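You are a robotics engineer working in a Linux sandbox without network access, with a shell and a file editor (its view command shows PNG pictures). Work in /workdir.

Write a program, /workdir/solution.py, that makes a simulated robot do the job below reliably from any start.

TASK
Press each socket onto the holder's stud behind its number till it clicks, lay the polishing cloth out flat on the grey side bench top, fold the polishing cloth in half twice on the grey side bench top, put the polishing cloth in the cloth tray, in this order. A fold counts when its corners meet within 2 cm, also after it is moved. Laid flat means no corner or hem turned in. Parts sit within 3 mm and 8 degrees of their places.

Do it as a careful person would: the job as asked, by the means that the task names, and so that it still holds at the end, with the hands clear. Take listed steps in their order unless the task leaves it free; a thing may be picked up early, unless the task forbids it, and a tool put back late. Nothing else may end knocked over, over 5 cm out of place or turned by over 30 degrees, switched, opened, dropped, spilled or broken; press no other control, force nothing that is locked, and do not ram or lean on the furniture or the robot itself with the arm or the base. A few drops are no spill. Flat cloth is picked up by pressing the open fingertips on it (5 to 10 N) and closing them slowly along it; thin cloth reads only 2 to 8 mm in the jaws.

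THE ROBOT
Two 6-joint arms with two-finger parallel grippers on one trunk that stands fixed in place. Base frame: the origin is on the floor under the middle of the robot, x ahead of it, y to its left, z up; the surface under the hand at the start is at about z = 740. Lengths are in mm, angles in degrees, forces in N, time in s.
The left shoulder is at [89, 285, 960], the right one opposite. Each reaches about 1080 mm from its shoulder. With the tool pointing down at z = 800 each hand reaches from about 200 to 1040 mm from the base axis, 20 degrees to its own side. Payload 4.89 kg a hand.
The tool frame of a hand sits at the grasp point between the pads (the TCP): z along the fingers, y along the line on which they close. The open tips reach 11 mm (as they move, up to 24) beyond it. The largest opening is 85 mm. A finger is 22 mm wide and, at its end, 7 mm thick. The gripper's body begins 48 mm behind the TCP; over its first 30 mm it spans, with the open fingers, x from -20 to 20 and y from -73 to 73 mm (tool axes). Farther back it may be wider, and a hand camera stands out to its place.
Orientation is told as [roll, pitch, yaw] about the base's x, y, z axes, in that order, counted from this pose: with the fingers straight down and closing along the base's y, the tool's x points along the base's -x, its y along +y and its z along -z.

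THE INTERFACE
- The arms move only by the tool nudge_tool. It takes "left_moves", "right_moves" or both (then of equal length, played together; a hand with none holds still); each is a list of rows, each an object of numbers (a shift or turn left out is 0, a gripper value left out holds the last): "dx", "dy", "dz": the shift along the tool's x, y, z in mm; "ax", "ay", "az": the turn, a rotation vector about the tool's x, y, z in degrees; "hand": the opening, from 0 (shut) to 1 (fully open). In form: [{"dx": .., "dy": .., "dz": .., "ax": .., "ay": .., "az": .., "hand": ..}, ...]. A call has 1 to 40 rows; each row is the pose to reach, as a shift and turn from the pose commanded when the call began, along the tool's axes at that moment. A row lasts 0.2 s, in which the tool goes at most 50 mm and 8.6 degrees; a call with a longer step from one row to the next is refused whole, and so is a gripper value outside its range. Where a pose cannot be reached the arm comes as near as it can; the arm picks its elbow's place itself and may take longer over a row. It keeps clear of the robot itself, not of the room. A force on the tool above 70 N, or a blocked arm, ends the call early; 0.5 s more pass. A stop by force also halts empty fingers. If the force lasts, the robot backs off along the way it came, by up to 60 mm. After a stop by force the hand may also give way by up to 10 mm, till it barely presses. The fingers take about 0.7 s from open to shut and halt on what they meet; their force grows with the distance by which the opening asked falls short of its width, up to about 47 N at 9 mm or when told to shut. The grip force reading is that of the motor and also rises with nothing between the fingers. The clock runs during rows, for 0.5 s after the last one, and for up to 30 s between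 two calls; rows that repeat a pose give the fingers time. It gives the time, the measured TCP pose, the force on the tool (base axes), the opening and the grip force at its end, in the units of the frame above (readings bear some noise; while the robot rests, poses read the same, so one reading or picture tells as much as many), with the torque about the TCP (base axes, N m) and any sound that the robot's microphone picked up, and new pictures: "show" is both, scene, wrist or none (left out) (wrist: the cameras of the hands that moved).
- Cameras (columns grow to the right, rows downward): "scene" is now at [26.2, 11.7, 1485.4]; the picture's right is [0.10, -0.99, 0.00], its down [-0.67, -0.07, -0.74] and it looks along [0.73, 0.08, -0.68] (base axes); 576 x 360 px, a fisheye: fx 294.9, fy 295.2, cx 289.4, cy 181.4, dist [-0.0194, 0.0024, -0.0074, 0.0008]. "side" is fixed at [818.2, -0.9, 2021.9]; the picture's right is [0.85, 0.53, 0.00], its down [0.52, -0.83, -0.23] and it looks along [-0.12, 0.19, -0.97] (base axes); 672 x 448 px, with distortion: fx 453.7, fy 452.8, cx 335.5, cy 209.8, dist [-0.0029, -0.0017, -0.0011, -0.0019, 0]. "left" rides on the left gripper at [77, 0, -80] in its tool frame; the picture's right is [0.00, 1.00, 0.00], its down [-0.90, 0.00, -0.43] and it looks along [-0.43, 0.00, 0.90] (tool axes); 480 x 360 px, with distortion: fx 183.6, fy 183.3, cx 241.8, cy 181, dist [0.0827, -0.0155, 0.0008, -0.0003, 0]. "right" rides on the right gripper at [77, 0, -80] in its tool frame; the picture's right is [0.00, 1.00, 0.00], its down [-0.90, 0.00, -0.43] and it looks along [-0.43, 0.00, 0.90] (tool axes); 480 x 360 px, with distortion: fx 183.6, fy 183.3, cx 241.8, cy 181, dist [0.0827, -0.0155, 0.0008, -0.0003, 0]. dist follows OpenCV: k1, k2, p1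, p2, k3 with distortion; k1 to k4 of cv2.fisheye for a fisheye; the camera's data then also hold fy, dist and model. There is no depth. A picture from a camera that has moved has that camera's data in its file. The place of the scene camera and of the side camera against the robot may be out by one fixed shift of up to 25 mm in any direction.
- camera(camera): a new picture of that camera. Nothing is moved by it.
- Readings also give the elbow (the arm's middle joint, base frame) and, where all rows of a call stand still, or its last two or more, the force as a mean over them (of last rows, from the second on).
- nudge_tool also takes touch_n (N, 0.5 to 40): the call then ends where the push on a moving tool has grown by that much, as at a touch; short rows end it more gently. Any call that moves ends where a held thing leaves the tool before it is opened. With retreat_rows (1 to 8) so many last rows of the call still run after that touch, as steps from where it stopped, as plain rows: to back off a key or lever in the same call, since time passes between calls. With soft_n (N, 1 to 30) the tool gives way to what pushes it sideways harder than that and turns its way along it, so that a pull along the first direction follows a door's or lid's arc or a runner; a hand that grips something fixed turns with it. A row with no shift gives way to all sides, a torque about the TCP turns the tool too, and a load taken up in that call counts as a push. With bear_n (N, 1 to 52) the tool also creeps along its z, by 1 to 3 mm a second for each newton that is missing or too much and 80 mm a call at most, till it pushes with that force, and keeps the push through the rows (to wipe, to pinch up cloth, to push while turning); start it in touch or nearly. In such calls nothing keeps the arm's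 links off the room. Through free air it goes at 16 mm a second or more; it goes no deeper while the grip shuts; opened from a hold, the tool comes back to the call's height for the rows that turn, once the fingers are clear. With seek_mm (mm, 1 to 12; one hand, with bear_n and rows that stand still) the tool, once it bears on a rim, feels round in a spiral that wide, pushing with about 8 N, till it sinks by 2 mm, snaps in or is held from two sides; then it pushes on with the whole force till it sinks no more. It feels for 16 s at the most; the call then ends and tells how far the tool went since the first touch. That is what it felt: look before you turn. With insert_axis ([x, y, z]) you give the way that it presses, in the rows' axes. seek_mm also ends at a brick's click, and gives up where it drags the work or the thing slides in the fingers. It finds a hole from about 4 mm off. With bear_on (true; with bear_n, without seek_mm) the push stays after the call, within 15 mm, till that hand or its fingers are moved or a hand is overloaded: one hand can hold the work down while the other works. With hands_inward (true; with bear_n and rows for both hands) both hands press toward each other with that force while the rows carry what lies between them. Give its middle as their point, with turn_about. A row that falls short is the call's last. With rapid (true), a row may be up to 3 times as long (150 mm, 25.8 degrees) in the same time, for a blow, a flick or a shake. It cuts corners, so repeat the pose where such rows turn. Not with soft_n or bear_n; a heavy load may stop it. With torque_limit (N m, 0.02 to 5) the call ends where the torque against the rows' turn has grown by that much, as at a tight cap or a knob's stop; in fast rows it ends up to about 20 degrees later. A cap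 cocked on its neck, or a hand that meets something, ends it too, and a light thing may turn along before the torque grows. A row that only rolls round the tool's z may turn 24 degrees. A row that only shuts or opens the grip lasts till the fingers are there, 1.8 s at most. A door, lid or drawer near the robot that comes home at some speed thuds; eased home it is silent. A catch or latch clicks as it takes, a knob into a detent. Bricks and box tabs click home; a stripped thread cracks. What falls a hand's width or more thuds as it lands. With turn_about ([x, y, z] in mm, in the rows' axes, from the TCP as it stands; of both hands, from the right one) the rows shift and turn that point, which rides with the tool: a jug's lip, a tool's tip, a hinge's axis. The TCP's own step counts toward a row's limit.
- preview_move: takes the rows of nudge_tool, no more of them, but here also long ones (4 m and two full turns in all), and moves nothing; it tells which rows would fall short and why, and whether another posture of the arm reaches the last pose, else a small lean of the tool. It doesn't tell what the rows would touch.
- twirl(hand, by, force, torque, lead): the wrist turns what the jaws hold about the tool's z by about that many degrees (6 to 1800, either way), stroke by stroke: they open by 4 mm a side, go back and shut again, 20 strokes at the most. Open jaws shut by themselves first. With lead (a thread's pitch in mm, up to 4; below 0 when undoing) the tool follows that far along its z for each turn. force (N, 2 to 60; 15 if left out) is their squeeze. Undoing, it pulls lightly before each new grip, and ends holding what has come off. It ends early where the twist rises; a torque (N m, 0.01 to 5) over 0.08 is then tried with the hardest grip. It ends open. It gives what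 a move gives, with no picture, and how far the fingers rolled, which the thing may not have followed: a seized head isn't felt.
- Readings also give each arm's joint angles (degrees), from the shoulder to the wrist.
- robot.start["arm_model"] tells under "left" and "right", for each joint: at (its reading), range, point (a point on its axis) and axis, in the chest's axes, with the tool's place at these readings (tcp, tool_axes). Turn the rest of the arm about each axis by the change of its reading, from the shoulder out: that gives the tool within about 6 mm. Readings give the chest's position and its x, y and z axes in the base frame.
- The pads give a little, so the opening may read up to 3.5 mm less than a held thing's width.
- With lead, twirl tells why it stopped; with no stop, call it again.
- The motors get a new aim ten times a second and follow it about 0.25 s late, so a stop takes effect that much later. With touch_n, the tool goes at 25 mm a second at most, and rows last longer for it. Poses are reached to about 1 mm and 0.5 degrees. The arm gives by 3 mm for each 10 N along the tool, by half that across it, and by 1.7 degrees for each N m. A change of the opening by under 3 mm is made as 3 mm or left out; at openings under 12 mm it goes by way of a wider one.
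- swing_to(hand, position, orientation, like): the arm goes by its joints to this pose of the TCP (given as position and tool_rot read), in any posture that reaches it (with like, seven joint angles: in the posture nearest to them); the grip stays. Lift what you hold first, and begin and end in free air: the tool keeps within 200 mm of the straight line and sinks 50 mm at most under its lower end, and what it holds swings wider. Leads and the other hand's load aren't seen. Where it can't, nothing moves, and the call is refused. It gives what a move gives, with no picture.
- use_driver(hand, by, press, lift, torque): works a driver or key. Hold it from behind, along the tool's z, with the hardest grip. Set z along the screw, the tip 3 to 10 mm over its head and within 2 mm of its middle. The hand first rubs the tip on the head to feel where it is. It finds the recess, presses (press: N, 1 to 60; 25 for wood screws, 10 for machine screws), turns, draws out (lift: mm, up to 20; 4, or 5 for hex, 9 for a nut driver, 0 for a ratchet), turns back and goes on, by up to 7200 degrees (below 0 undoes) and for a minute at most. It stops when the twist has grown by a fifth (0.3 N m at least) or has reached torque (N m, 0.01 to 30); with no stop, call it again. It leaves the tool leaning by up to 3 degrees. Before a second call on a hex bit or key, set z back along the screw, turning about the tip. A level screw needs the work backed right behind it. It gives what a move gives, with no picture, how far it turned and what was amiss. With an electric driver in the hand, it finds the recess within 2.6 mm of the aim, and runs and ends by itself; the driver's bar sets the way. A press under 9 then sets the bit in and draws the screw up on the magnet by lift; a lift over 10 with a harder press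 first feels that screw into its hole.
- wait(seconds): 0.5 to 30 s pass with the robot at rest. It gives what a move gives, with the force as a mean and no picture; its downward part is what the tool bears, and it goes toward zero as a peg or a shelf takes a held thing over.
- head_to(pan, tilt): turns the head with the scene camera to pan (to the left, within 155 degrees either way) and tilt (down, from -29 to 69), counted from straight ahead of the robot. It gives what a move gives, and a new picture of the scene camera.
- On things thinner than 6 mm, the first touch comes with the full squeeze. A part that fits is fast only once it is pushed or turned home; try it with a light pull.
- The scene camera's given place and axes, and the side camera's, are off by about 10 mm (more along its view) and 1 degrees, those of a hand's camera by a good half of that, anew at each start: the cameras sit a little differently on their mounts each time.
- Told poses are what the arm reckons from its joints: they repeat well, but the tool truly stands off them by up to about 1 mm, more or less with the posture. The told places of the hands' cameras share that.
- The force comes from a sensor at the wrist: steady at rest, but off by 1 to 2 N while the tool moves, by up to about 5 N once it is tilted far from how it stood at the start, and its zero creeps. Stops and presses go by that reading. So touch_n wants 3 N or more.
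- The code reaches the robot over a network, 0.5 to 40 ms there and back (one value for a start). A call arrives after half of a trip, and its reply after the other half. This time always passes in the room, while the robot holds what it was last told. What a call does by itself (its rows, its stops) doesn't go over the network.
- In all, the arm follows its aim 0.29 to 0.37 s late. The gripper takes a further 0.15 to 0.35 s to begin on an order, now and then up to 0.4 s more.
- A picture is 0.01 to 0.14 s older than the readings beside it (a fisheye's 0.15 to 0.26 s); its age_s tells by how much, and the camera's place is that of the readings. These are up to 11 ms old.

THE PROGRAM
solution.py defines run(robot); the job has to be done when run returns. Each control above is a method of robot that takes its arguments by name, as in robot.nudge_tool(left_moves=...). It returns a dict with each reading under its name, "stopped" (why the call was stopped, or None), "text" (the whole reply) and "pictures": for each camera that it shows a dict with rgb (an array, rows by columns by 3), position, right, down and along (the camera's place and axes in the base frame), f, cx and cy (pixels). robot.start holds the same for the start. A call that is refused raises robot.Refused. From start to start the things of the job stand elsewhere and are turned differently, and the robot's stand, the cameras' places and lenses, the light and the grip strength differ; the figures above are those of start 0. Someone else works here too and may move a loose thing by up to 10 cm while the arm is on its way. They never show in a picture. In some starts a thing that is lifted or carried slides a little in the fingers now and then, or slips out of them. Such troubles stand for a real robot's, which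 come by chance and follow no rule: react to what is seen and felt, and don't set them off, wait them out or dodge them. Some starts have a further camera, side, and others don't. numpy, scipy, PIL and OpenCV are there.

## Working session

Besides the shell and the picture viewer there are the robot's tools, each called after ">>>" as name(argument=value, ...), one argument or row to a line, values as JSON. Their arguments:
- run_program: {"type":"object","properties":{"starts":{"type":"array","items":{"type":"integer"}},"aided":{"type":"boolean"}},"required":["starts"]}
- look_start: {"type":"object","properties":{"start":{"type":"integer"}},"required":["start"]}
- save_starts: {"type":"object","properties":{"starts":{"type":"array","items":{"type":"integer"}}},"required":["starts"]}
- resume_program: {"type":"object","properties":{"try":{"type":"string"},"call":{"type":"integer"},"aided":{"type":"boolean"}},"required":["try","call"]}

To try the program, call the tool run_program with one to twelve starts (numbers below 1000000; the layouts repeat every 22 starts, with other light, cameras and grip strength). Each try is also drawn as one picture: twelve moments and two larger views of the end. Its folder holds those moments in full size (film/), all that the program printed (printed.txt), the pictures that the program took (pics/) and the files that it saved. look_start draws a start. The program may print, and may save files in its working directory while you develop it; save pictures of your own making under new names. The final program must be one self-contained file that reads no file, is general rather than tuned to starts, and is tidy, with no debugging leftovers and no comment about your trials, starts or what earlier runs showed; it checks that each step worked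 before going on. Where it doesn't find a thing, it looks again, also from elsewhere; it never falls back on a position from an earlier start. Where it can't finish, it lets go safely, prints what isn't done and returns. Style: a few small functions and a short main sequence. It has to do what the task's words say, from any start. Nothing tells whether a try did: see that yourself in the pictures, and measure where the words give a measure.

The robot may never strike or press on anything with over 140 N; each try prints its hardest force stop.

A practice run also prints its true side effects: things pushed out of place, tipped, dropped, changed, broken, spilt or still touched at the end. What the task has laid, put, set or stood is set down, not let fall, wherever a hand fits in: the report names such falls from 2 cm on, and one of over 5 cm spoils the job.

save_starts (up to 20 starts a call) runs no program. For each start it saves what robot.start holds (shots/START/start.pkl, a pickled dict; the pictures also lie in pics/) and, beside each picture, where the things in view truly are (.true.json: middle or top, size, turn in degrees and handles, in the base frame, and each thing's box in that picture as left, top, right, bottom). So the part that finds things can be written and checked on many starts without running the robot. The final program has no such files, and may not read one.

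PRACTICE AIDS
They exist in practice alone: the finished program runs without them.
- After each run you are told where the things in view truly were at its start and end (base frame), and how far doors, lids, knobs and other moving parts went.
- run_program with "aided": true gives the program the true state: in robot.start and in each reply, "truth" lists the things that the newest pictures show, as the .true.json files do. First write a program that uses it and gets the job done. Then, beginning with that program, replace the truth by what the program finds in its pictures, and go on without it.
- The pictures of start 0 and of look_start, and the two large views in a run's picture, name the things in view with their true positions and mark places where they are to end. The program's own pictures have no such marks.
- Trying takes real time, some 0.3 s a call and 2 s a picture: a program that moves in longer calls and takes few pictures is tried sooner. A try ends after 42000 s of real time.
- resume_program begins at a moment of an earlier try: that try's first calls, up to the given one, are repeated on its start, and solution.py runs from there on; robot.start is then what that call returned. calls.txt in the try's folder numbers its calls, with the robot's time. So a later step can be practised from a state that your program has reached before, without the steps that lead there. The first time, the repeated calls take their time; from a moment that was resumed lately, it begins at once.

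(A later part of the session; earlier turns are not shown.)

```bash
cd /workdir; cat > summ.py <<'E'
import pickle,json,glob
for i in range(24):
    s=pickle.load(open(f'shots/{i}/start.pkl','rb'))
    th={}
    for f in glob.glob(f'shots/{i}/pics/*.true.json'):
        for t in json.load(open(f))['things']: th[t['name']]=t
    print('==',i,list(s['pictures']) if 'pictures' in s else [k for k in ('scene','left','right','side') if k in s], s['left_position'],s['right_position'],s['head pan, tilt'],s['chest position'])
    so=[(n.split()[0],t['centre'],t['size'][0],t['size'][2]) for n,t in th.items() if 'socket' in n]
    print('   ',len(so),' '.join(f"{a}:{b[0]:.0f},{b[1]:.0f},{b[2]:.0f}/{c:.0f}x{d:.0f}" for a,b,c,d in so))
    for n,t in th.items():
        if 'socket' not in n: print('   ',n,{k:v for k,v in t.items() if k not in('name','box','corners')})
E
python3 summ.py; python3 -c "
import pickle
s=pickle.load(open('shots/0/start.pkl','rb'));print(type(s),list(s.keys()))"
```

```text
== 0 ['scene', 'right', 'left', 'side'] [470.4, 369.6, 1032.7] [597.0, -118.2, 1025.4] [6.0, 42.6] [-0.2, 0.0, 960.0]
    11 ten:620,449,763/22x38 eleven:680,425,763/22x38 twelve:620,303,763/22x38 thirteen:680,328,763/22x38 fourteen:680,522,763/22x38 fifteen:620,352,763/22x38 seventeen:680,376,763/24x38 nineteen:620,400,763/26x38 twenty-one:680,473,763/29x38 twenty-two:620,497,763/30x38 twenty-four:680,279,763/32x38
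    polishing cloth {'centre': [750.0, 10.0, 762.0], 'top_z': 817.0, 'own_corners': [[759.0, 138.0, 741.0], [739.0, 18.0, 741.0], [696.0, -113.0, 747.0], [755.0, -94.0, 783.0]], 'lies_open': 0.19}
    grey side bench top {'top': [863.0, 95.0, 740.0], 'size': [1080.0, 655.0], 'yaw': -90.0}
    cloth tray inside {'top': [719.0, -251.0, 744.0], 'size': [225.0, 225.0], 'yaw': -113.0}
    cloth tray {'centre': [719.0, -251.0, 757.0], 'size': [235.0, 235.0, 35.0], 'yaw': -113.0, 'tilt': 0, 'foot_top_z': [740.0, 775.0]}
    draining pan {'centre': [650.0, 400.0, 746.0], 'size': [310.0, 140.0, 12.0], 'yaw': -90.0, 'tilt': 0, 'foot_top_z': [740.0, 752.0]}
== 1 ['scene', 'right', 'left', 'side'] [574.9, 516.9, 1054.6] [600.4, -140.7, 1015.0] [13.7, 58.0] [0.0, 0.1, 960.0]
    11 ten:670,499,763/22x38 eleven:730,475,763/22x38 twelve:670,353,763/22x38 thirteen:748,382,755/22x38 fourteen:730,572,763/22x38 fifteen:670,402,763/22x38 seventeen:730,426,763/24x38 nineteen:670,450,763/26x38 twenty-one:730,523,763/29x38 twenty-two:670,547,763/30x38 twenty-four:730,329,763/32x38
    polishing cloth {'centre': [800.0, 58.0, 760.0], 'top_z': 816.0, 'own_corners': [[809.0, 188.0, 741.0], [790.0, 68.0, 741.0], [742.0, -65.0, 741.0], [789.0, -46.0, 752.0]], 'lies_open': 0.2}
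    grey side bench top {'top': [913.0, 145.0, 740.0], 'size': [1080.0, 655.0], 'yaw': -90.0}
    cloth tray inside {'top': [772.0, -231.0, 744.0], 'size': [225.0, 225.0], 'yaw': -77.0}
    cloth tray {'centre': [772.0, -231.0, 757.0], 'size': [235.0, 235.0, 35.0], 'yaw': -77.0, 'tilt': 0, 'foot_top_z': [740.0, 775.0]}
    draining pan {'centre': [700.0, 450.0, 746.0], 'size': [310.0, 140.0, 12.0], 'yaw': -90.0, 'tilt': 0, 'foot_top_z': [740.0, 752.0]}
== 2 ['scene', 'right', 'left', 'side'] [496.4, 471.1, 1067.8] [556.6, -67.9, 1009.9] [11.4, 47.8] [-0.0, 0.0, 959.9]
    11 ten:620,499,763/22x38 eleven:680,475,763/22x38 twelve:620,353,763/22x38 thirteen:680,378,763/22x38 fourteen:680,572,763/22x38 fifteen:620,402,763/22x38 seventeen:680,426,763/24x38 nineteen:620,450,763/26x38 twenty-one:680,523,763/29x38 twenty-two:620,547,763/30x38 twenty-four:680,329,763/32x38
    polishing cloth {'centre': [742.0, 70.0, 763.0], 'top_z': 815.0, 'own_corners': [[759.0, 188.0, 741.0], [739.0, 68.0, 741.0], [687.0, -33.0, 779.0], [702.0, 130.0, 750.0]], 'lies_open': 0.2}
    grey side bench top {'top': [863.0, 145.0, 740.0], 'size': [1080.0, 655.0], 'yaw': -90.0}
    cloth tray inside {'top': [733.0, -155.0, 744.0], 'size': [225.0, 225.0], 'yaw': -94.0}
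    cloth tray {'centre': [733.0, -155.0, 757.0], 'size': [235.0, 235.0, 35.0], 'yaw': -94.0, 'tilt': 0, 'foot_top_z': [740.0, 775.0]}
    draining pan {'centre': [650.0, 450.0, 746.0], 'size': [310.0, 140.0, 12.0], 'yaw': -90.0, 'tilt': 0, 'foot_top_z': [740.0, 752.0]}
== 3 ['scene', 'right', 'left', 'side'] [516.1, 369.7, 1010.4] [601.4, -108.6, 1036.6] [9.3, 46.5] [0.0, 0.1, 960.1]
    11 ten:620,399,763/22x38 eleven:680,375,763/22x38 twelve:620,253,763/22x38 thirteen:680,278,763/22x38 fourteen:680,472,763/22x38 fifteen:620,302,763/22x38 seventeen:680,326,763/24x38 nineteen:620,350,763/26x38 twenty-one:680,423,763/29x38 twenty-two:620,447,763/30x38 twenty-four:680,229,763/32x38
    polishing cloth {'centre': [750.0, -42.0, 760.0], 'top_z': 816.0, 'own_corners': [[759.0, 88.0, 741.0], [740.0, -32.0, 741.0], [692.0, -165.0, 741.0], [739.0, -146.0, 752.0]], 'lies_open': 0.2}
    grey side bench top {'top': [863.0, 45.0, 740.0], 'size': [1080.0, 655.0], 'yaw': -90.0}
    cloth tray inside {'top': [737.0, -315.0, 744.0], 'size': [225.0, 225.0], 'yaw': -102.0}
    draining pan {'centre': [650.0, 350.0, 746.0], 'size': [310.0, 140.0, 12.0], 'yaw': -90.0, 'tilt': 0, 'foot_top_z': [740.0, 752.0]}
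    cloth tray {'centre': [737.0, -315.0, 757.0], 'size': [235.0, 235.0, 35.0], 'yaw': -102.0, 'tilt': 0, 'foot_top_z': [740.0, 775.0]}
== 4 ['scene', 'right', 'left', 'side'] [623.4, 367.5, 987.1] [582.9, -157.5, 1087.7] [8.3, 51.9] [-0.0, 0.2, 960.1]
    12 ten:620,449,763/22x38 eleven:680,425,763/22x38 twelve:620,303,763/22x38 thirteen:680,328,763/22x38 fourteen:680,522,763/22x38 fifteen:620,352,763/22x38 seventeen:680,376,763/24x38 nineteen:620,400,763/26x38 twenty-one:680,473,763/29x38 twenty-two:620,497,763/30x38 twenty-four:680,279,763/32x38 socket:820,375,751/252x22
    polishing cloth {'centre': [750.0, 8.0, 760.0], 'top_z': 816.0, 'own_corners': [[759.0, 138.0, 741.0], [740.0, 18.0, 741.0], [692.0, -115.0, 741.0], [739.0, -96.0, 752.0]], 'lies_open': 0.2}
    grey side bench top {'top': [863.0, 95.0, 740.0], 'size': [1080.0, 655.0], 'yaw': -90.0}
    cloth tray inside {'top': [718.0, -279.0, 744.0], 'size': [225.0, 225.0], 'yaw': -80.0}
    draining pan {'centre': [650.0, 400.0, 746.0], 'size': [310.0, 140.0, 12.0], 'yaw': -90.0, 'tilt': 0, 'foot_top_z': [740.0, 752.0]}
== 5 ['scene', 'right', 'left', 'side'] [470.7, 396.9, 1057.5] [543.8, -135.6, 1040.5] [17.4, 50.7] [-0.0, -0.1, 960.0]
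    11 ten:670,499,763/22x38 eleven:730,475,763/22x38 twelve:670,353,763/22x38 thirteen:730,378,763/22x38 fourteen:730,572,763/22x38 fifteen:670,402,763/22x38 seventeen:730,426,763/24x38 nineteen:670,450,763/26x38 twenty-one:730,523,763/29x38 twenty-two:670,547,763/30x38 twenty-four:730,329,763/32x38
    polishing cloth {'centre': [800.0, 58.0, 760.0], 'top_z': 816.0, 'own_corners': [[809.0, 188.0, 741.0], [790.0, 68.0, 741.0], [742.0, -65.0, 741.0], [789.0, -46.0, 752.0]], 'lies_open': 0.2}
    grey side bench top {'top': [913.0, 145.0, 740.0], 'size': [1080.0, 655.0], 'yaw': -90.0}
    cloth tray inside {'top': [765.0, -205.0, 744.0], 'size': [225.0, 225.0], 'yaw': -98.0}
    cloth tray {'centre': [765.0, -205.0, 757.0], 'size': [235.0, 235.0, 35.0], 'yaw': -98.0, 'tilt': 0, 'foot_top_z': [740.0, 775.0]}
    draining pan {'centre': [700.0, 450.0, 746.0], 'size': [310.0, 140.0, 12.0], 'yaw': -90.0, 'tilt': 0, 'foot_top_z': [740.0, 752.0]}
== 6 ['scene', 'right', 'left', 'side'] [466.7, 310.3, 1052.2] [632.4, -184.4, 986.5] [4.3, 48.6] [-0.0, 0.1, 960.0]
    11 ten:570,399,763/22x38 eleven:630,375,763/22x38 twelve:570,254,763/22x38 thirteen:630,278,763/22x38 fourteen:630,472,763/22x38 fifteen:570,302,763/22x38 seventeen:630,326,763/24x38 nineteen:570,351,763/26x38 twenty-one:630,423,763/29x38 twenty-two:570,448,763/30x38 twenty-four:630,229,763/32x38
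    polishing cloth {'centre': [693.0, -36.0, 763.0], 'top_z': 819.0, 'own_corners': [[709.0, 88.0, 741.0], [689.0, -32.0, 741.0], [650.0, -165.0, 751.0], [619.0, -71.0, 773.0]], 'lies_open': 0.18}
    grey side bench top {'top': [813.0, 45.0, 740.0], 'size': [1080.0, 655.0], 'yaw': -90.0}
    cloth tray inside {'top': [679.0, -283.0, 744.0], 'size': [225.0, 225.0], 'yaw': -65.0}
    cloth tray {'centre': [679.0, -283.0, 757.0], 'size': [235.0, 235.0, 35.0], 'yaw': -65.0, 'tilt': 0, 'foot_top_z': [740.0, 775.0]}
    draining pan {'centre': [600.0, 350.0, 746.0], 'size': [310.0, 140.0, 12.0], 'yaw': -90.0, 'tilt': 0, 'foot_top_z': [740.0, 752.0]}
== 7 ['scene', 'right', 'left', 'side'] [644.6, 455.2, 1068.4] [638.3, -129.3, 1001.7] [11.1, 40.4] [0.1, -0.0, 960.0]
    11 ten:620,449,763/22x38 eleven:680,425,763/22x38 twelve:620,303,763/22x38 thirteen:680,328,763/22x38 fourteen:680,522,763/22x38 fifteen:620,352,763/22x38 seventeen:680,376,763/24x38 nineteen:620,400,763/26x38 twenty-one:680,473,763/29x38 twenty-two:620,497,763/30x38 twenty-four:680,279,763/32x38
    polishing cloth {'centre': [750.0, 8.0, 760.0], 'top_z': 816.0, 'own_corners': [[759.0, 138.0, 741.0], [740.0, 18.0, 741.0], [692.0, -115.0, 741.0], [739.0, -96.0, 752.0]], 'lies_open': 0.2}
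    grey side bench top {'top': [863.0, 95.0, 740.0], 'size': [1080.0, 655.0], 'yaw': -90.0}
    cloth tray inside {'top': [722.0, -279.0, 744.0], 'size': [225.0, 225.0], 'yaw': -103.0}
    cloth tray {'centre': [722.0, -279.0, 757.0], 'size': [235.0, 235.0, 35.0], 'yaw': -103.0, 'tilt': 0, 'foot_top_z': [740.0, 775.0]}
    draining pan {'centre': [650.0, 400.0, 746.0], 'size': [310.0, 140.0, 12.0], 'yaw': -90.0, 'tilt': 0, 'foot_top_z': [740.0, 752.0]}
== 8 ['scene', 'right', 'left', 'side'] [556.3, 363.4, 1067.2] [552.1, -96.4, 1009.2] [9.1, 51.3] [-0.0, 0.1, 959.9]
    11 ten:570,399,763/22x38 eleven:630,375,763/22x38 twelve:570,254,763/22x38 thirteen:630,278,763/22x38 fourteen:630,472,763/22x38 fifteen:570,302,763/22x38 seventeen:630,326,763/24x38 nineteen:570,351,763/26x38 twenty-one:630,423,763/29x38 twenty-two:570,448,763/30x38 twenty-four:630,229,763/32x38
    polishing cloth {'centre': [700.0, -42.0, 760.0], 'top_z': 815.0, 'own_corners': [[709.0, 88.0, 741.0], [689.0, -32.0, 741.0], [641.0, -165.0, 741.0], [686.0, -144.0, 753.0]], 'lies_open': 0.2}
    grey side bench top {'top': [813.0, 45.0, 740.0], 'size': [1080.0, 655.0], 'yaw': -90.0}
    cloth tray inside {'top': [674.0, -311.0, 744.0], 'size': [225.0, 225.0], 'yaw': -59.0}
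    draining pan {'centre': [600.0, 350.0, 746.0], 'size': [310.0, 140.0, 12.0], 'yaw': -90.0, 'tilt': 0, 'foot_top_z': [740.0, 752.0]}
    cloth tray {'centre': [674.0, -311.0, 757.0], 'size': [235.0, 235.0, 35.0], 'yaw': -59.0, 'tilt': 0, 'foot_top_z': [740.0, 775.0]}
== 9 ['scene', 'right', 'left', 'side'] [533.9, 374.7, 1064.3] [583.3, -109.9, 1022.5] [4.0, 43.3] [0.0, 0.1, 960.0]
    11 ten:620,399,763/22x38 eleven:680,375,763/22x38 twelve:620,253,763/22x38 thirteen:680,278,763/22x38 fourteen:680,472,763/22x38 fifteen:620,302,763/22x38 seventeen:680,326,763/24x38 nineteen:620,350,763/26x38 twenty-one:680,423,763/29x38 twenty-two:620,447,763/30x38 twenty-four:680,229,763/32x38
    polishing cloth {'centre': [740.0, -29.0, 763.0], 'top_z': 817.0, 'own_corners': [[759.0, 88.0, 741.0], [738.0, -32.0, 741.0], [682.0, -153.0, 762.0], [704.0, 32.0, 745.0]], 'lies_open': 0.22}
    grey side bench top {'top': [863.0, 45.0, 740.0], 'size': [1080.0, 655.0], 'yaw': -90.0}
    cloth tray inside {'top': [712.0, -270.0, 744.0], 'size': [225.0, 225.0], 'yaw': -64.0}
    draining pan {'centre': [650.0, 350.0, 746.0], 'size': [310.0, 140.0, 12.0], 'yaw': -90.0, 'tilt': 0, 'foot_top_z': [740.0, 752.0]}
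    cloth tray {'centre': [712.0, -270.0, 757.0], 'size': [235.0, 235.0, 35.0], 'yaw': -64.0, 'tilt': 0, 'foot_top_z': [740.0, 775.0]}
== 10 ['scene', 'right', 'left', 'side'] [434.1, 353.7, 1022.2] [547.6, -117.9, 1081.9] [10.8, 48.4] [-0.1, 0.1, 960.0]
    11 ten:570,449,763/22x38 eleven:630,425,763/22x38 twelve:570,304,763/22x38 thirteen:630,328,763/22x38 fourteen:630,522,763/22x38 fifteen:570,352,763/22x38 seventeen:630,376,763/24x38 nineteen:570,401,763/26x38 twenty-one:630,473,763/29x38 twenty-two:570,498,763/30x38 twenty-four:630,279,763/32x38
    polishing cloth {'centre': [703.0, 9.0, 763.0], 'top_z': 814.0, 'own_corners': [[708.0, 139.0, 741.0], [690.0, 18.0, 741.0], [652.0, -111.0, 745.0], [698.0, -96.0, 783.0]], 'lies_open': 0.19}
    grey side bench top {'top': [813.0, 95.0, 740.0], 'size': [1080.0, 655.0], 'yaw': -90.0}
    cloth tray inside {'top': [683.0, -226.0, 744.0], 'size': [225.0, 225.0], 'yaw': -68.0}
    draining pan {'centre': [600.0, 400.0, 746.0], 'size': [310.0, 140.0, 12.0], 'yaw': -90.0, 'tilt': 0, 'foot_top_z': [740.0, 752.0]}
    cloth tray {'centre': [683.0, -226.0, 757.0], 'size': [235.0, 235.0, 35.0], 'yaw': -68.0, 'tilt': 0, 'foot_top_z': [740.0, 775.0]}
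== 11 ['scene', 'right', 'left', 'side'] [463.1, 315.6, 1038.0] [621.6, -101.6, 1019.0] [5.7, 42.8] [0.1, -0.0, 960.1]
    11 ten:620,399,763/22x38 eleven:680,375,763/22x38 twelve:620,253,763/22x38 thirteen:680,278,763/22x38 fourteen:680,472,763/22x38 fifteen:620,302,763/22x38 seventeen:680,326,763/24x38 nineteen:620,350,763/26x38 twenty-one:680,423,763/29x38 twenty-two:620,447,763/30x38 twenty-four:680,229,763/32x38
    polishing cloth {'centre': [750.0, -42.0, 760.0], 'top_z': 816.0, 'own_corners': [[759.0, 88.0, 741.0], [740.0, -32.0, 741.0], [692.0, -165.0, 741.0], [741.0, -146.0, 751.0]], 'lies_open': 0.2}
    grey side bench top {'top': [863.0, 45.0, 740.0], 'size': [1080.0, 655.0], 'yaw': -90.0}
    cloth tray inside {'top': [685.0, -293.0, 744.0], 'size': [225.0, 225.0], 'yaw': -88.0}
    cloth tray {'centre': [685.0, -293.0, 757.0], 'size': [235.0, 235.0, 35.0], 'yaw': -88.0, 'tilt': 0, 'foot_top_z': [740.0, 775.0]}
    draining pan {'centre': [650.0, 350.0, 746.0], 'size': [310.0, 140.0, 12.0], 'yaw': -90.0, 'tilt': 0, 'foot_top_z': [740.0, 752.0]}
== 12 ['scene', 'right', 'left', 'side'] [517.1, 343.3, 1047.0] [536.0, -164.4, 1020.2] [-2.2, 47.7] [0.1, -0.0, 959.8]
    11 ten:620,399,763/22x38 eleven:680,375,763/22x38 twelve:620,253,763/22x38 thirteen:680,278,763/22x38 fourteen:680,472,763/22x38 fifteen:620,302,763/22x38 seventeen:680,326,763/24x38 nineteen:620,350,763/26x38 twenty-one:680,423,763/29x38 twenty-two:620,447,763/30x38 twenty-four:680,229,763/32x38
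    polishing cloth {'centre': [759.0, -40.0, 765.0], 'top_z': 809.0, 'own_corners': [[755.0, 91.0, 741.0], [740.0, -32.0, 741.0], [697.0, -152.0, 745.0], [843.0, -76.0, 741.0]], 'lies_open': 0.23}
    grey side bench top {'top': [863.0, 45.0, 740.0], 'size': [1080.0, 655.0], 'yaw': -90.0}
    cloth tray inside {'top': [726.0, -227.0, 744.0], 'size': [225.0, 225.0], 'yaw': -92.0}
    draining pan {'centre': [650.0, 350.0, 746.0], 'size': [310.0, 140.0, 12.0], 'yaw': -90.0, 'tilt': 0, 'foot_top_z': [740.0, 752.0]}
    cloth tray {'centre': [726.0, -227.0, 757.0], 'size': [235.0, 235.0, 35.0], 'yaw': -92.0, 'tilt': 0, 'foot_top_z': [740.0, 775.0]}
== 13 ['scene', 'right', 'left', 'side'] [504.1, 245.8, 1081.1] [606.7, -135.6, 1053.9] [10.9, 50.1] [-0.0, 0.1, 960.1]
    11 ten:620,399,763/22x38 eleven:680,375,763/22x38 twelve:620,253,763/22x38 thirteen:680,278,763/22x38 fourteen:680,472,763/22x38 fifteen:620,302,763/22x38 seventeen:680,326,763/24x38 nineteen:620,350,763/26x38 twenty-one:680,423,763/29x38 twenty-two:620,447,763/30x38 twenty-four:680,229,763/32x38
    polishing cloth {'centre': [742.0, -32.0, 763.0], 'top_z': 817.0, 'own_corners': [[759.0, 88.0, 741.0], [738.0, -32.0, 741.0], [693.0, -145.0, 769.0], [685.0, 11.0, 774.0]], 'lies_open': 0.2}
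    grey side bench top {'top': [863.0, 45.0, 740.0], 'size': [1080.0, 655.0], 'yaw': -90.0}
    cloth tray inside {'top': [705.0, -267.0, 744.0], 'size': [225.0, 225.0], 'yaw': -100.0}
    cloth tray {'centre': [705.0, -267.0, 757.0], 'size': [235.0, 235.0, 35.0], 'yaw': -100.0, 'tilt': 0, 'foot_top_z': [740.0, 775.0]}
    draining pan {'centre': [650.0, 350.0, 746.0], 'size': [310.0, 140.0, 12.0], 'yaw': -90.0, 'tilt': 0, 'foot_top_z': [740.0, 752.0]}
== 14 ['scene', 'right', 'left', 'side'] [624.8, 367.1, 990.1] [642.7, -162.6, 1003.4] [-1.7, 50.2] [0.2, -0.0, 960.0]
    12 ten:570,449,763/22x38 eleven:630,425,763/22x38 twelve:570,304,763/22x38 thirteen:630,328,763/22x38 fourteen:630,522,763/22x38 fifteen:570,352,763/22x38 seventeen:630,376,763/24x38 nineteen:570,401,763/26x38 twenty-one:630,473,763/29x38 twenty-two:570,498,763/30x38 twenty-four:630,279,763/32x38 socket:770,375,751/252x22
    polishing cloth {'centre': [700.0, 8.0, 760.0], 'top_z': 816.0, 'own_corners': [[709.0, 138.0, 741.0], [690.0, 18.0, 741.0], [642.0, -115.0, 741.0], [689.0, -96.0, 752.0]], 'lies_open': 0.2}
    grey side bench top {'top': [813.0, 95.0, 740.0], 'size': [1080.0, 655.0], 'yaw': -90.0}
    cloth tray inside {'top': [652.0, -291.0, 744.0], 'size': [225.0, 225.0], 'yaw': -91.0}
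    draining pan {'centre': [600.0, 400.0, 746.0], 'size': [310.0, 140.0, 12.0], 'yaw': -90.0, 'tilt': 0, 'foot_top_z': [740.0, 752.0]}
== 15 ['scene', 'right', 'left', 'side'] [591.3, 350.0, 1067.0] [670.5, -140.9, 1004.9] [9.7, 66.0] [0.1, -0.0, 959.9]
    11 ten:520,399,763/22x38 eleven:580,375,763/22x38 twelve:520,254,763/22x38 thirteen:580,278,763/22x38 fourteen:580,472,763/22x38 fifteen:520,302,763/22x38 seventeen:580,326,763/24x38 nineteen:520,351,763/26x38 twenty-one:580,423,763/29x38 twenty-two:520,448,763/30x38 twenty-four:580,229,763/32x38
    polishing cloth {'centre': [650.0, -42.0, 760.0], 'top_z': 816.0, 'own_corners': [[659.0, 88.0, 741.0], [640.0, -32.0, 741.0], [592.0, -165.0, 741.0], [639.0, -146.0, 752.0]], 'lies_open': 0.2}
    grey side bench top {'top': [763.0, 45.0, 740.0], 'size': [1080.0, 655.0], 'yaw': -90.0}
    cloth tray inside {'top': [574.0, -338.0, 744.0], 'size': [225.0, 225.0], 'yaw': -86.0}
    draining pan {'centre': [550.0, 350.0, 746.0], 'size': [310.0, 140.0, 12.0], 'yaw': -90.0, 'tilt': 0, 'foot_top_z': [740.0, 752.0]}
    cloth tray {'centre': [574.0, -338.0, 757.0], 'size': [235.0, 235.0, 35.0], 'yaw': -86.0, 'tilt': 0, 'foot_top_z': [740.0, 775.0]}
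== 16 ['scene', 'right', 'left', 'side'] [552.3, 371.3, 1035.5] [559.8, -25.4, 1070.1] [13.6, 49.1] [-0.1, 0.1, 960.0]
    12 ten:570,499,763/22x38 eleven:630,475,763/22x38 twelve:570,354,763/22x38 thirteen:630,378,763/22x38 fourteen:630,572,763/22x38 fifteen:570,402,763/22x38 seventeen:630,426,763/24x38 nineteen:560,446,757/26x38 twenty-one:630,523,763/29x38 twenty-two:570,548,763/30x38 twenty-four:630,329,763/32x38 socket:770,425,751/252x22
    polishing cloth {'centre': [698.0, 61.0, 762.0], 'top_z': 817.0, 'own_corners': [[709.0, 188.0, 741.0], [690.0, 68.0, 741.0], [638.0, -51.0, 749.0], [656.0, -25.0, 756.0]], 'lies_open': 0.18}
    grey side bench top {'top': [813.0, 145.0, 740.0], 'size': [1080.0, 655.0], 'yaw': -90.0}
    cloth tray inside {'top': [680.0, -194.0, 744.0], 'size': [225.0, 225.0], 'yaw': -110.0}
    draining pan {'centre': [600.0, 450.0, 746.0], 'size': [310.0, 140.0, 12.0], 'yaw': -90.0, 'tilt': 0, 'foot_top_z': [740.0, 752.0]}
== 17 ['scene', 'right', 'left', 'side'] [536.6, 426.0, 1008.5] [538.0, -156.7, 1011.9] [-2.6, 60.0] [-0.0, 0.1, 959.9]
    11 ten:620,449,763/22x38 eleven:680,425,763/22x38 twelve:620,303,763/22x38 thirteen:680,328,763/22x38 fourteen:680,522,763/22x38 fifteen:620,352,763/22x38 seventeen:680,376,763/24x38 nineteen:620,400,763/26x38 twenty-one:680,473,763/29x38 twenty-two:620,497,763/30x38 twenty-four:680,279,763/32x38
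    polishing cloth {'centre': [750.0, 8.0, 760.0], 'top_z': 816.0, 'own_corners': [[759.0, 138.0, 741.0], [740.0, 18.0, 741.0], [692.0, -115.0, 741.0], [739.0, -96.0, 752.0]], 'lies_open': 0.2}
    grey side bench top {'top': [863.0, 95.0, 740.0], 'size': [1080.0, 655.0], 'yaw': -90.0}
    cloth tray inside {'top': [704.0, -253.0, 744.0], 'size': [225.0, 225.0], 'yaw': -89.0}
    draining pan {'centre': [650.0, 400.0, 746.0], 'size': [310.0, 140.0, 12.0], 'yaw': -90.0, 'tilt': 0, 'foot_top_z': [740.0, 752.0]}
    cloth tray {'centre': [704.0, -253.0, 757.0], 'size': [235.0, 235.0, 35.0], 'yaw': -89.0, 'tilt': 0, 'foot_top_z': [740.0, 775.0]}
== 18 ['scene', 'right', 'left', 'side'] [567.8, 282.1, 1012.8] [533.3, -173.6, 1074.4] [-6.9, 56.1] [-0.1, 0.1, 960.0]
    12 ten:620,399,763/22x38 eleven:680,375,763/22x38 twelve:620,254,763/22x38 thirteen:680,278,763/22x38 fourteen:680,472,763/22x38 fifteen:620,302,763/22x38 seventeen:680,327,763/24x38 nineteen:620,351,763/26x38 twenty-one:680,423,763/29x38 twenty-two:620,448,763/30x38 twenty-four:680,229,763/32x38 socket:820,325,751/252x22
    polishing cloth {'centre': [750.0, -42.0, 760.0], 'top_z': 816.0, 'own_corners': [[759.0, 89.0, 741.0], [740.0, -32.0, 741.0], [692.0, -165.0, 741.0], [739.0, -145.0, 752.0]], 'lies_open': 0.2}
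    grey side bench top {'top': [863.0, 45.0, 740.0], 'size': [1080.0, 655.0], 'yaw': -90.0}
    cloth tray inside {'top': [683.0, -311.0, 744.0], 'size': [225.0, 225.0], 'yaw': -95.0}
    draining pan {'centre': [650.0, 350.0, 746.0], 'size': [310.0, 140.0, 12.0], 'yaw': -90.0, 'tilt': 0, 'foot_top_z': [740.0, 752.0]}
== 19 ['scene', 'right', 'left', 'side'] [568.2, 343.1, 1087.3] [554.7, -83.6, 1002.0] [7.3, 47.2] [-0.0, 0.1, 960.1]
    11 ten:520,449,763/22x38 eleven:580,425,763/22x38 twelve:520,304,763/22x38 thirteen:580,328,763/22x38 fourteen:580,522,763/22x38 fifteen:520,352,763/22x38 seventeen:580,376,763/24x38 nineteen:520,401,763/26x38 twenty-one:580,473,763/29x38 twenty-two:520,498,763/30x38 twenty-four:580,279,763/32x38
    polishing cloth {'centre': [650.0, 8.0, 760.0], 'top_z': 816.0, 'own_corners': [[659.0, 138.0, 741.0], [640.0, 18.0, 741.0], [592.0, -115.0, 741.0], [639.0, -96.0, 752.0]], 'lies_open': 0.2}
    grey side bench top {'top': [763.0, 95.0, 740.0], 'size': [1080.0, 655.0], 'yaw': -90.0}
    cloth tray inside {'top': [611.0, -277.0, 744.0], 'size': [225.0, 225.0], 'yaw': -68.0}
    cloth tray {'centre': [611.0, -277.0, 757.0], 'size': [235.0, 235.0, 35.0], 'yaw': -68.0, 'tilt': 0, 'foot_top_z': [740.0, 775.0]}
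    draining pan {'centre': [550.0, 400.0, 746.0], 'size': [310.0, 140.0, 12.0], 'yaw': -90.0, 'tilt': 0, 'foot_top_z': [740.0, 752.0]}
== 20 ['scene', 'right', 'left', 'side'] [646.1, 395.5, 1070.4] [544.2, -132.5, 1055.0] [-2.1, 43.7] [-0.1, -0.0, 960.1]
    12 ten:620,399,763/22x38 eleven:680,375,763/22x38 twelve:620,253,763/22x38 thirteen:680,278,763/22x38 fourteen:680,472,763/22x38 fifteen:620,302,763/22x38 seventeen:680,326,763/24x38 nineteen:620,350,763/26x38 twenty-one:680,423,763/29x38 twenty-two:620,447,763/30x38 twenty-four:680,229,763/32x38 socket:820,325,751/252x22
    polishing cloth {'centre': [750.0, -42.0, 760.0], 'top_z': 816.0, 'own_corners': [[759.0, 88.0, 741.0], [740.0, -32.0, 741.0], [692.0, -165.0, 741.0], [739.0, -146.0, 752.0]], 'lies_open': 0.2}
    grey side bench top {'top': [863.0, 45.0, 740.0], 'size': [1080.0, 655.0], 'yaw': -90.0}
    cloth tray inside {'top': [682.0, -330.0, 744.0], 'size': [225.0, 225.0], 'yaw': -88.0}
    draining pan {'centre': [650.0, 350.0, 746.0], 'size': [310.0, 140.0, 12.0], 'yaw': -90.0, 'tilt': 0, 'foot_top_z': [740.0, 752.0]}
== 21 ['scene', 'right', 'left', 'side'] [670.9, 389.2, 1043.7] [542.0, -142.2, 1015.9] [7.7, 45.6] [-0.1, 0.0, 960.0]
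    12 ten:620,399,763/22x38 eleven:680,375,763/22x38 twelve:620,253,763/22x38 thirteen:680,278,763/22x38 fourteen:680,472,763/22x38 fifteen:620,302,763/22x38 seventeen:680,326,763/24x38 nineteen:620,350,763/26x38 twenty-one:680,423,763/29x38 twenty-two:620,447,763/30x38 twenty-four:680,229,763/32x38 socket:820,325,751/252x22
    polishing cloth {'centre': [750.0, -42.0, 760.0], 'top_z': 816.0, 'own_corners': [[759.0, 88.0, 741.0], [740.0, -32.0, 741.0], [692.0, -165.0, 741.0], [739.0, -146.0, 752.0]], 'lies_open': 0.2}
    grey side bench top {'top': [863.0, 45.0, 740.0], 'size': [1080.0, 655.0], 'yaw': -90.0}
    cloth tray inside {'top': [706.0, -325.0, 744.0], 'size': [225.0, 225.0], 'yaw': -102.0}
    draining pan {'centre': [650.0, 350.0, 746.0], 'size': [310.0, 140.0, 12.0], 'yaw': -90.0, 'tilt': 0, 'foot_top_z': [740.0, 752.0]}
== 22 ['scene', 'right', 'left', 'side'] [599.3, 420.3, 1041.0] [557.1, -55.6, 1039.2] [3.5, 26.3] [-0.0, -0.1, 960.1]
    12 ten:620,449,763/22x38 eleven:680,425,763/22x38 twelve:620,303,763/22x38 thirteen:680,328,763/22x38 fourteen:680,522,763/22x38 fifteen:620,352,763/22x38 seventeen:680,376,763/24x38 nineteen:620,400,763/26x38 twenty-one:680,473,763/29x38 twenty-two:620,497,763/30x38 twenty-four:680,279,763/32x38 socket:820,375,751/252x22
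    polishing cloth {'centre': [750.0, 10.0, 762.0], 'top_z': 817.0, 'own_corners': [[759.0, 138.0, 741.0], [739.0, 18.0, 741.0], [696.0, -113.0, 747.0], [755.0, -94.0, 783.0]], 'lies_open': 0.19}
    grey side bench top {'top': [863.0, 95.0, 740.0], 'size': [1080.0, 655.0], 'yaw': -90.0}
    cloth tray inside {'top': [719.0, -251.0, 744.0], 'size': [225.0, 225.0], 'yaw': -113.0}
    draining pan {'centre': [650.0, 400.0, 746.0], 'size': [310.0, 140.0, 12.0], 'yaw': -90.0, 'tilt': 0, 'foot_top_z': [740.0, 752.0]}
== 23 ['scene', 'right', 'left', 'side'] [639.9, 404.5, 998.1] [558.3, -47.0, 1010.7] [-6.0, 59.8] [-0.0, 0.1, 959.9]
    12 ten:670,499,763/22x38 eleven:730,475,763/22x38 twelve:670,353,763/22x38 thirteen:748,382,755/22x38 fourteen:730,572,763/22x38 fifteen:670,402,763/22x38 seventeen:730,426,763/24x38 nineteen:670,450,763/26x38 twenty-one:730,523,763/29x38 twenty-two:670,547,763/30x38 twenty-four:730,329,763/32x38 socket:870,425,751/252x22
    polishing cloth {'centre': [800.0, 58.0, 760.0], 'top_z': 816.0, 'own_corners': [[809.0, 188.0, 741.0], [790.0, 68.0, 741.0], [742.0, -65.0, 741.0], [789.0, -46.0, 752.0]], 'lies_open': 0.2}
    grey side bench top {'top': [913.0, 145.0, 740.0], 'size': [1080.0, 655.0], 'yaw': -90.0}
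    cloth tray inside {'top': [772.0, -231.0, 744.0], 'size': [225.0, 225.0], 'yaw': -77.0}
    draining pan {'centre': [700.0, 450.0, 746.0], 'size': [310.0, 140.0, 12.0], 'yaw': -90.0, 'tilt': 0, 'foot_top_z': [740.0, 752.0]}
<class 'dict'> ['stopped', 'text', 'time', 'left_position', 'left_tool_rot', 'left_contact_force', 'left_moment', 'left_finger_gap', 'left_grasp_force', 'left_joint angles', 'left_elbow', 'right_position', 'right_tool_rot', 'right_contact_force', 'right_moment', 'right_finger_gap', 'right_grasp_force', 'right_joint angles', 'right_elbow', 'chest position', 'chest axes', 'head pan, tilt', 'pictures', 'arm_model']
```

```bash
cd /workdir; cat > mont.py <<'E'
import pickle,cv2,numpy as np,sys
def load(i): 
    return pickle.load(open(f'shots/{i}/start.pkl','rb'))
for cam,cols in (('left',4),('side',3),('scene',3),('right',4)):
    ims=[cv2.putText(load(i)['pictures'][cam]['rgb'][:,:,::-1].copy(),str(i),(5,25),0,0.8,(0,255,0),2) for i in range(24)]
    for k in range(2):
        sub=ims[k*12:k*12+12]
        cv2.imwrite(f'pics/m_{cam}_{k}.png',np.vstack([np.hstack(sub[r:r+cols]) for r in range(0,12,cols)]))
E
python3 mont.py; cat shots/4/pics/000_left.true.json | python3 -m json.tool | grep -A25 'socket holder'; grep -o '"name": "[^"]*"' -h shots/*/pics/*.true.json | sort | uniq -c
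```

```text
            "name": "socket holder",
            "centre": [
                820.0,
                375.0,
                751.0
            ],
            "size": [
                252.0,
                124.0,
                22.0
            ],
            "yaw": -90.0,
            "tilt": 0,
            "foot_top_z": [
                740.0,
                762.0
            ],
            "box": [
                184,
                204,
                308,
                253
            ]
        }
    ]
}
     96 "name": "cloth tray inside"
     64 "name": "cloth tray"
     96 "name": "draining pan"
     96 "name": "eleven millimetre socket"
     96 "name": "fifteen millimetre socket"
     96 "name": "fourteen millimetre socket"
     96 "name": "grey side bench top"
     96 "name": "nineteen millimetre socket"
     96 "name": "polishing cloth"
     96 "name": "seventeen millimetre socket"
     32 "name": "socket holder"
     96 "name": "ten millimetre socket"
     96 "name": "thirteen millimetre socket"
     96 "name": "twelve millimetre socket"
     96 "name": "twenty-four millimetre socket"
     96 "name": "twenty-one millimetre socket"
     96 "name": "twenty-two millimetre socket"
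```

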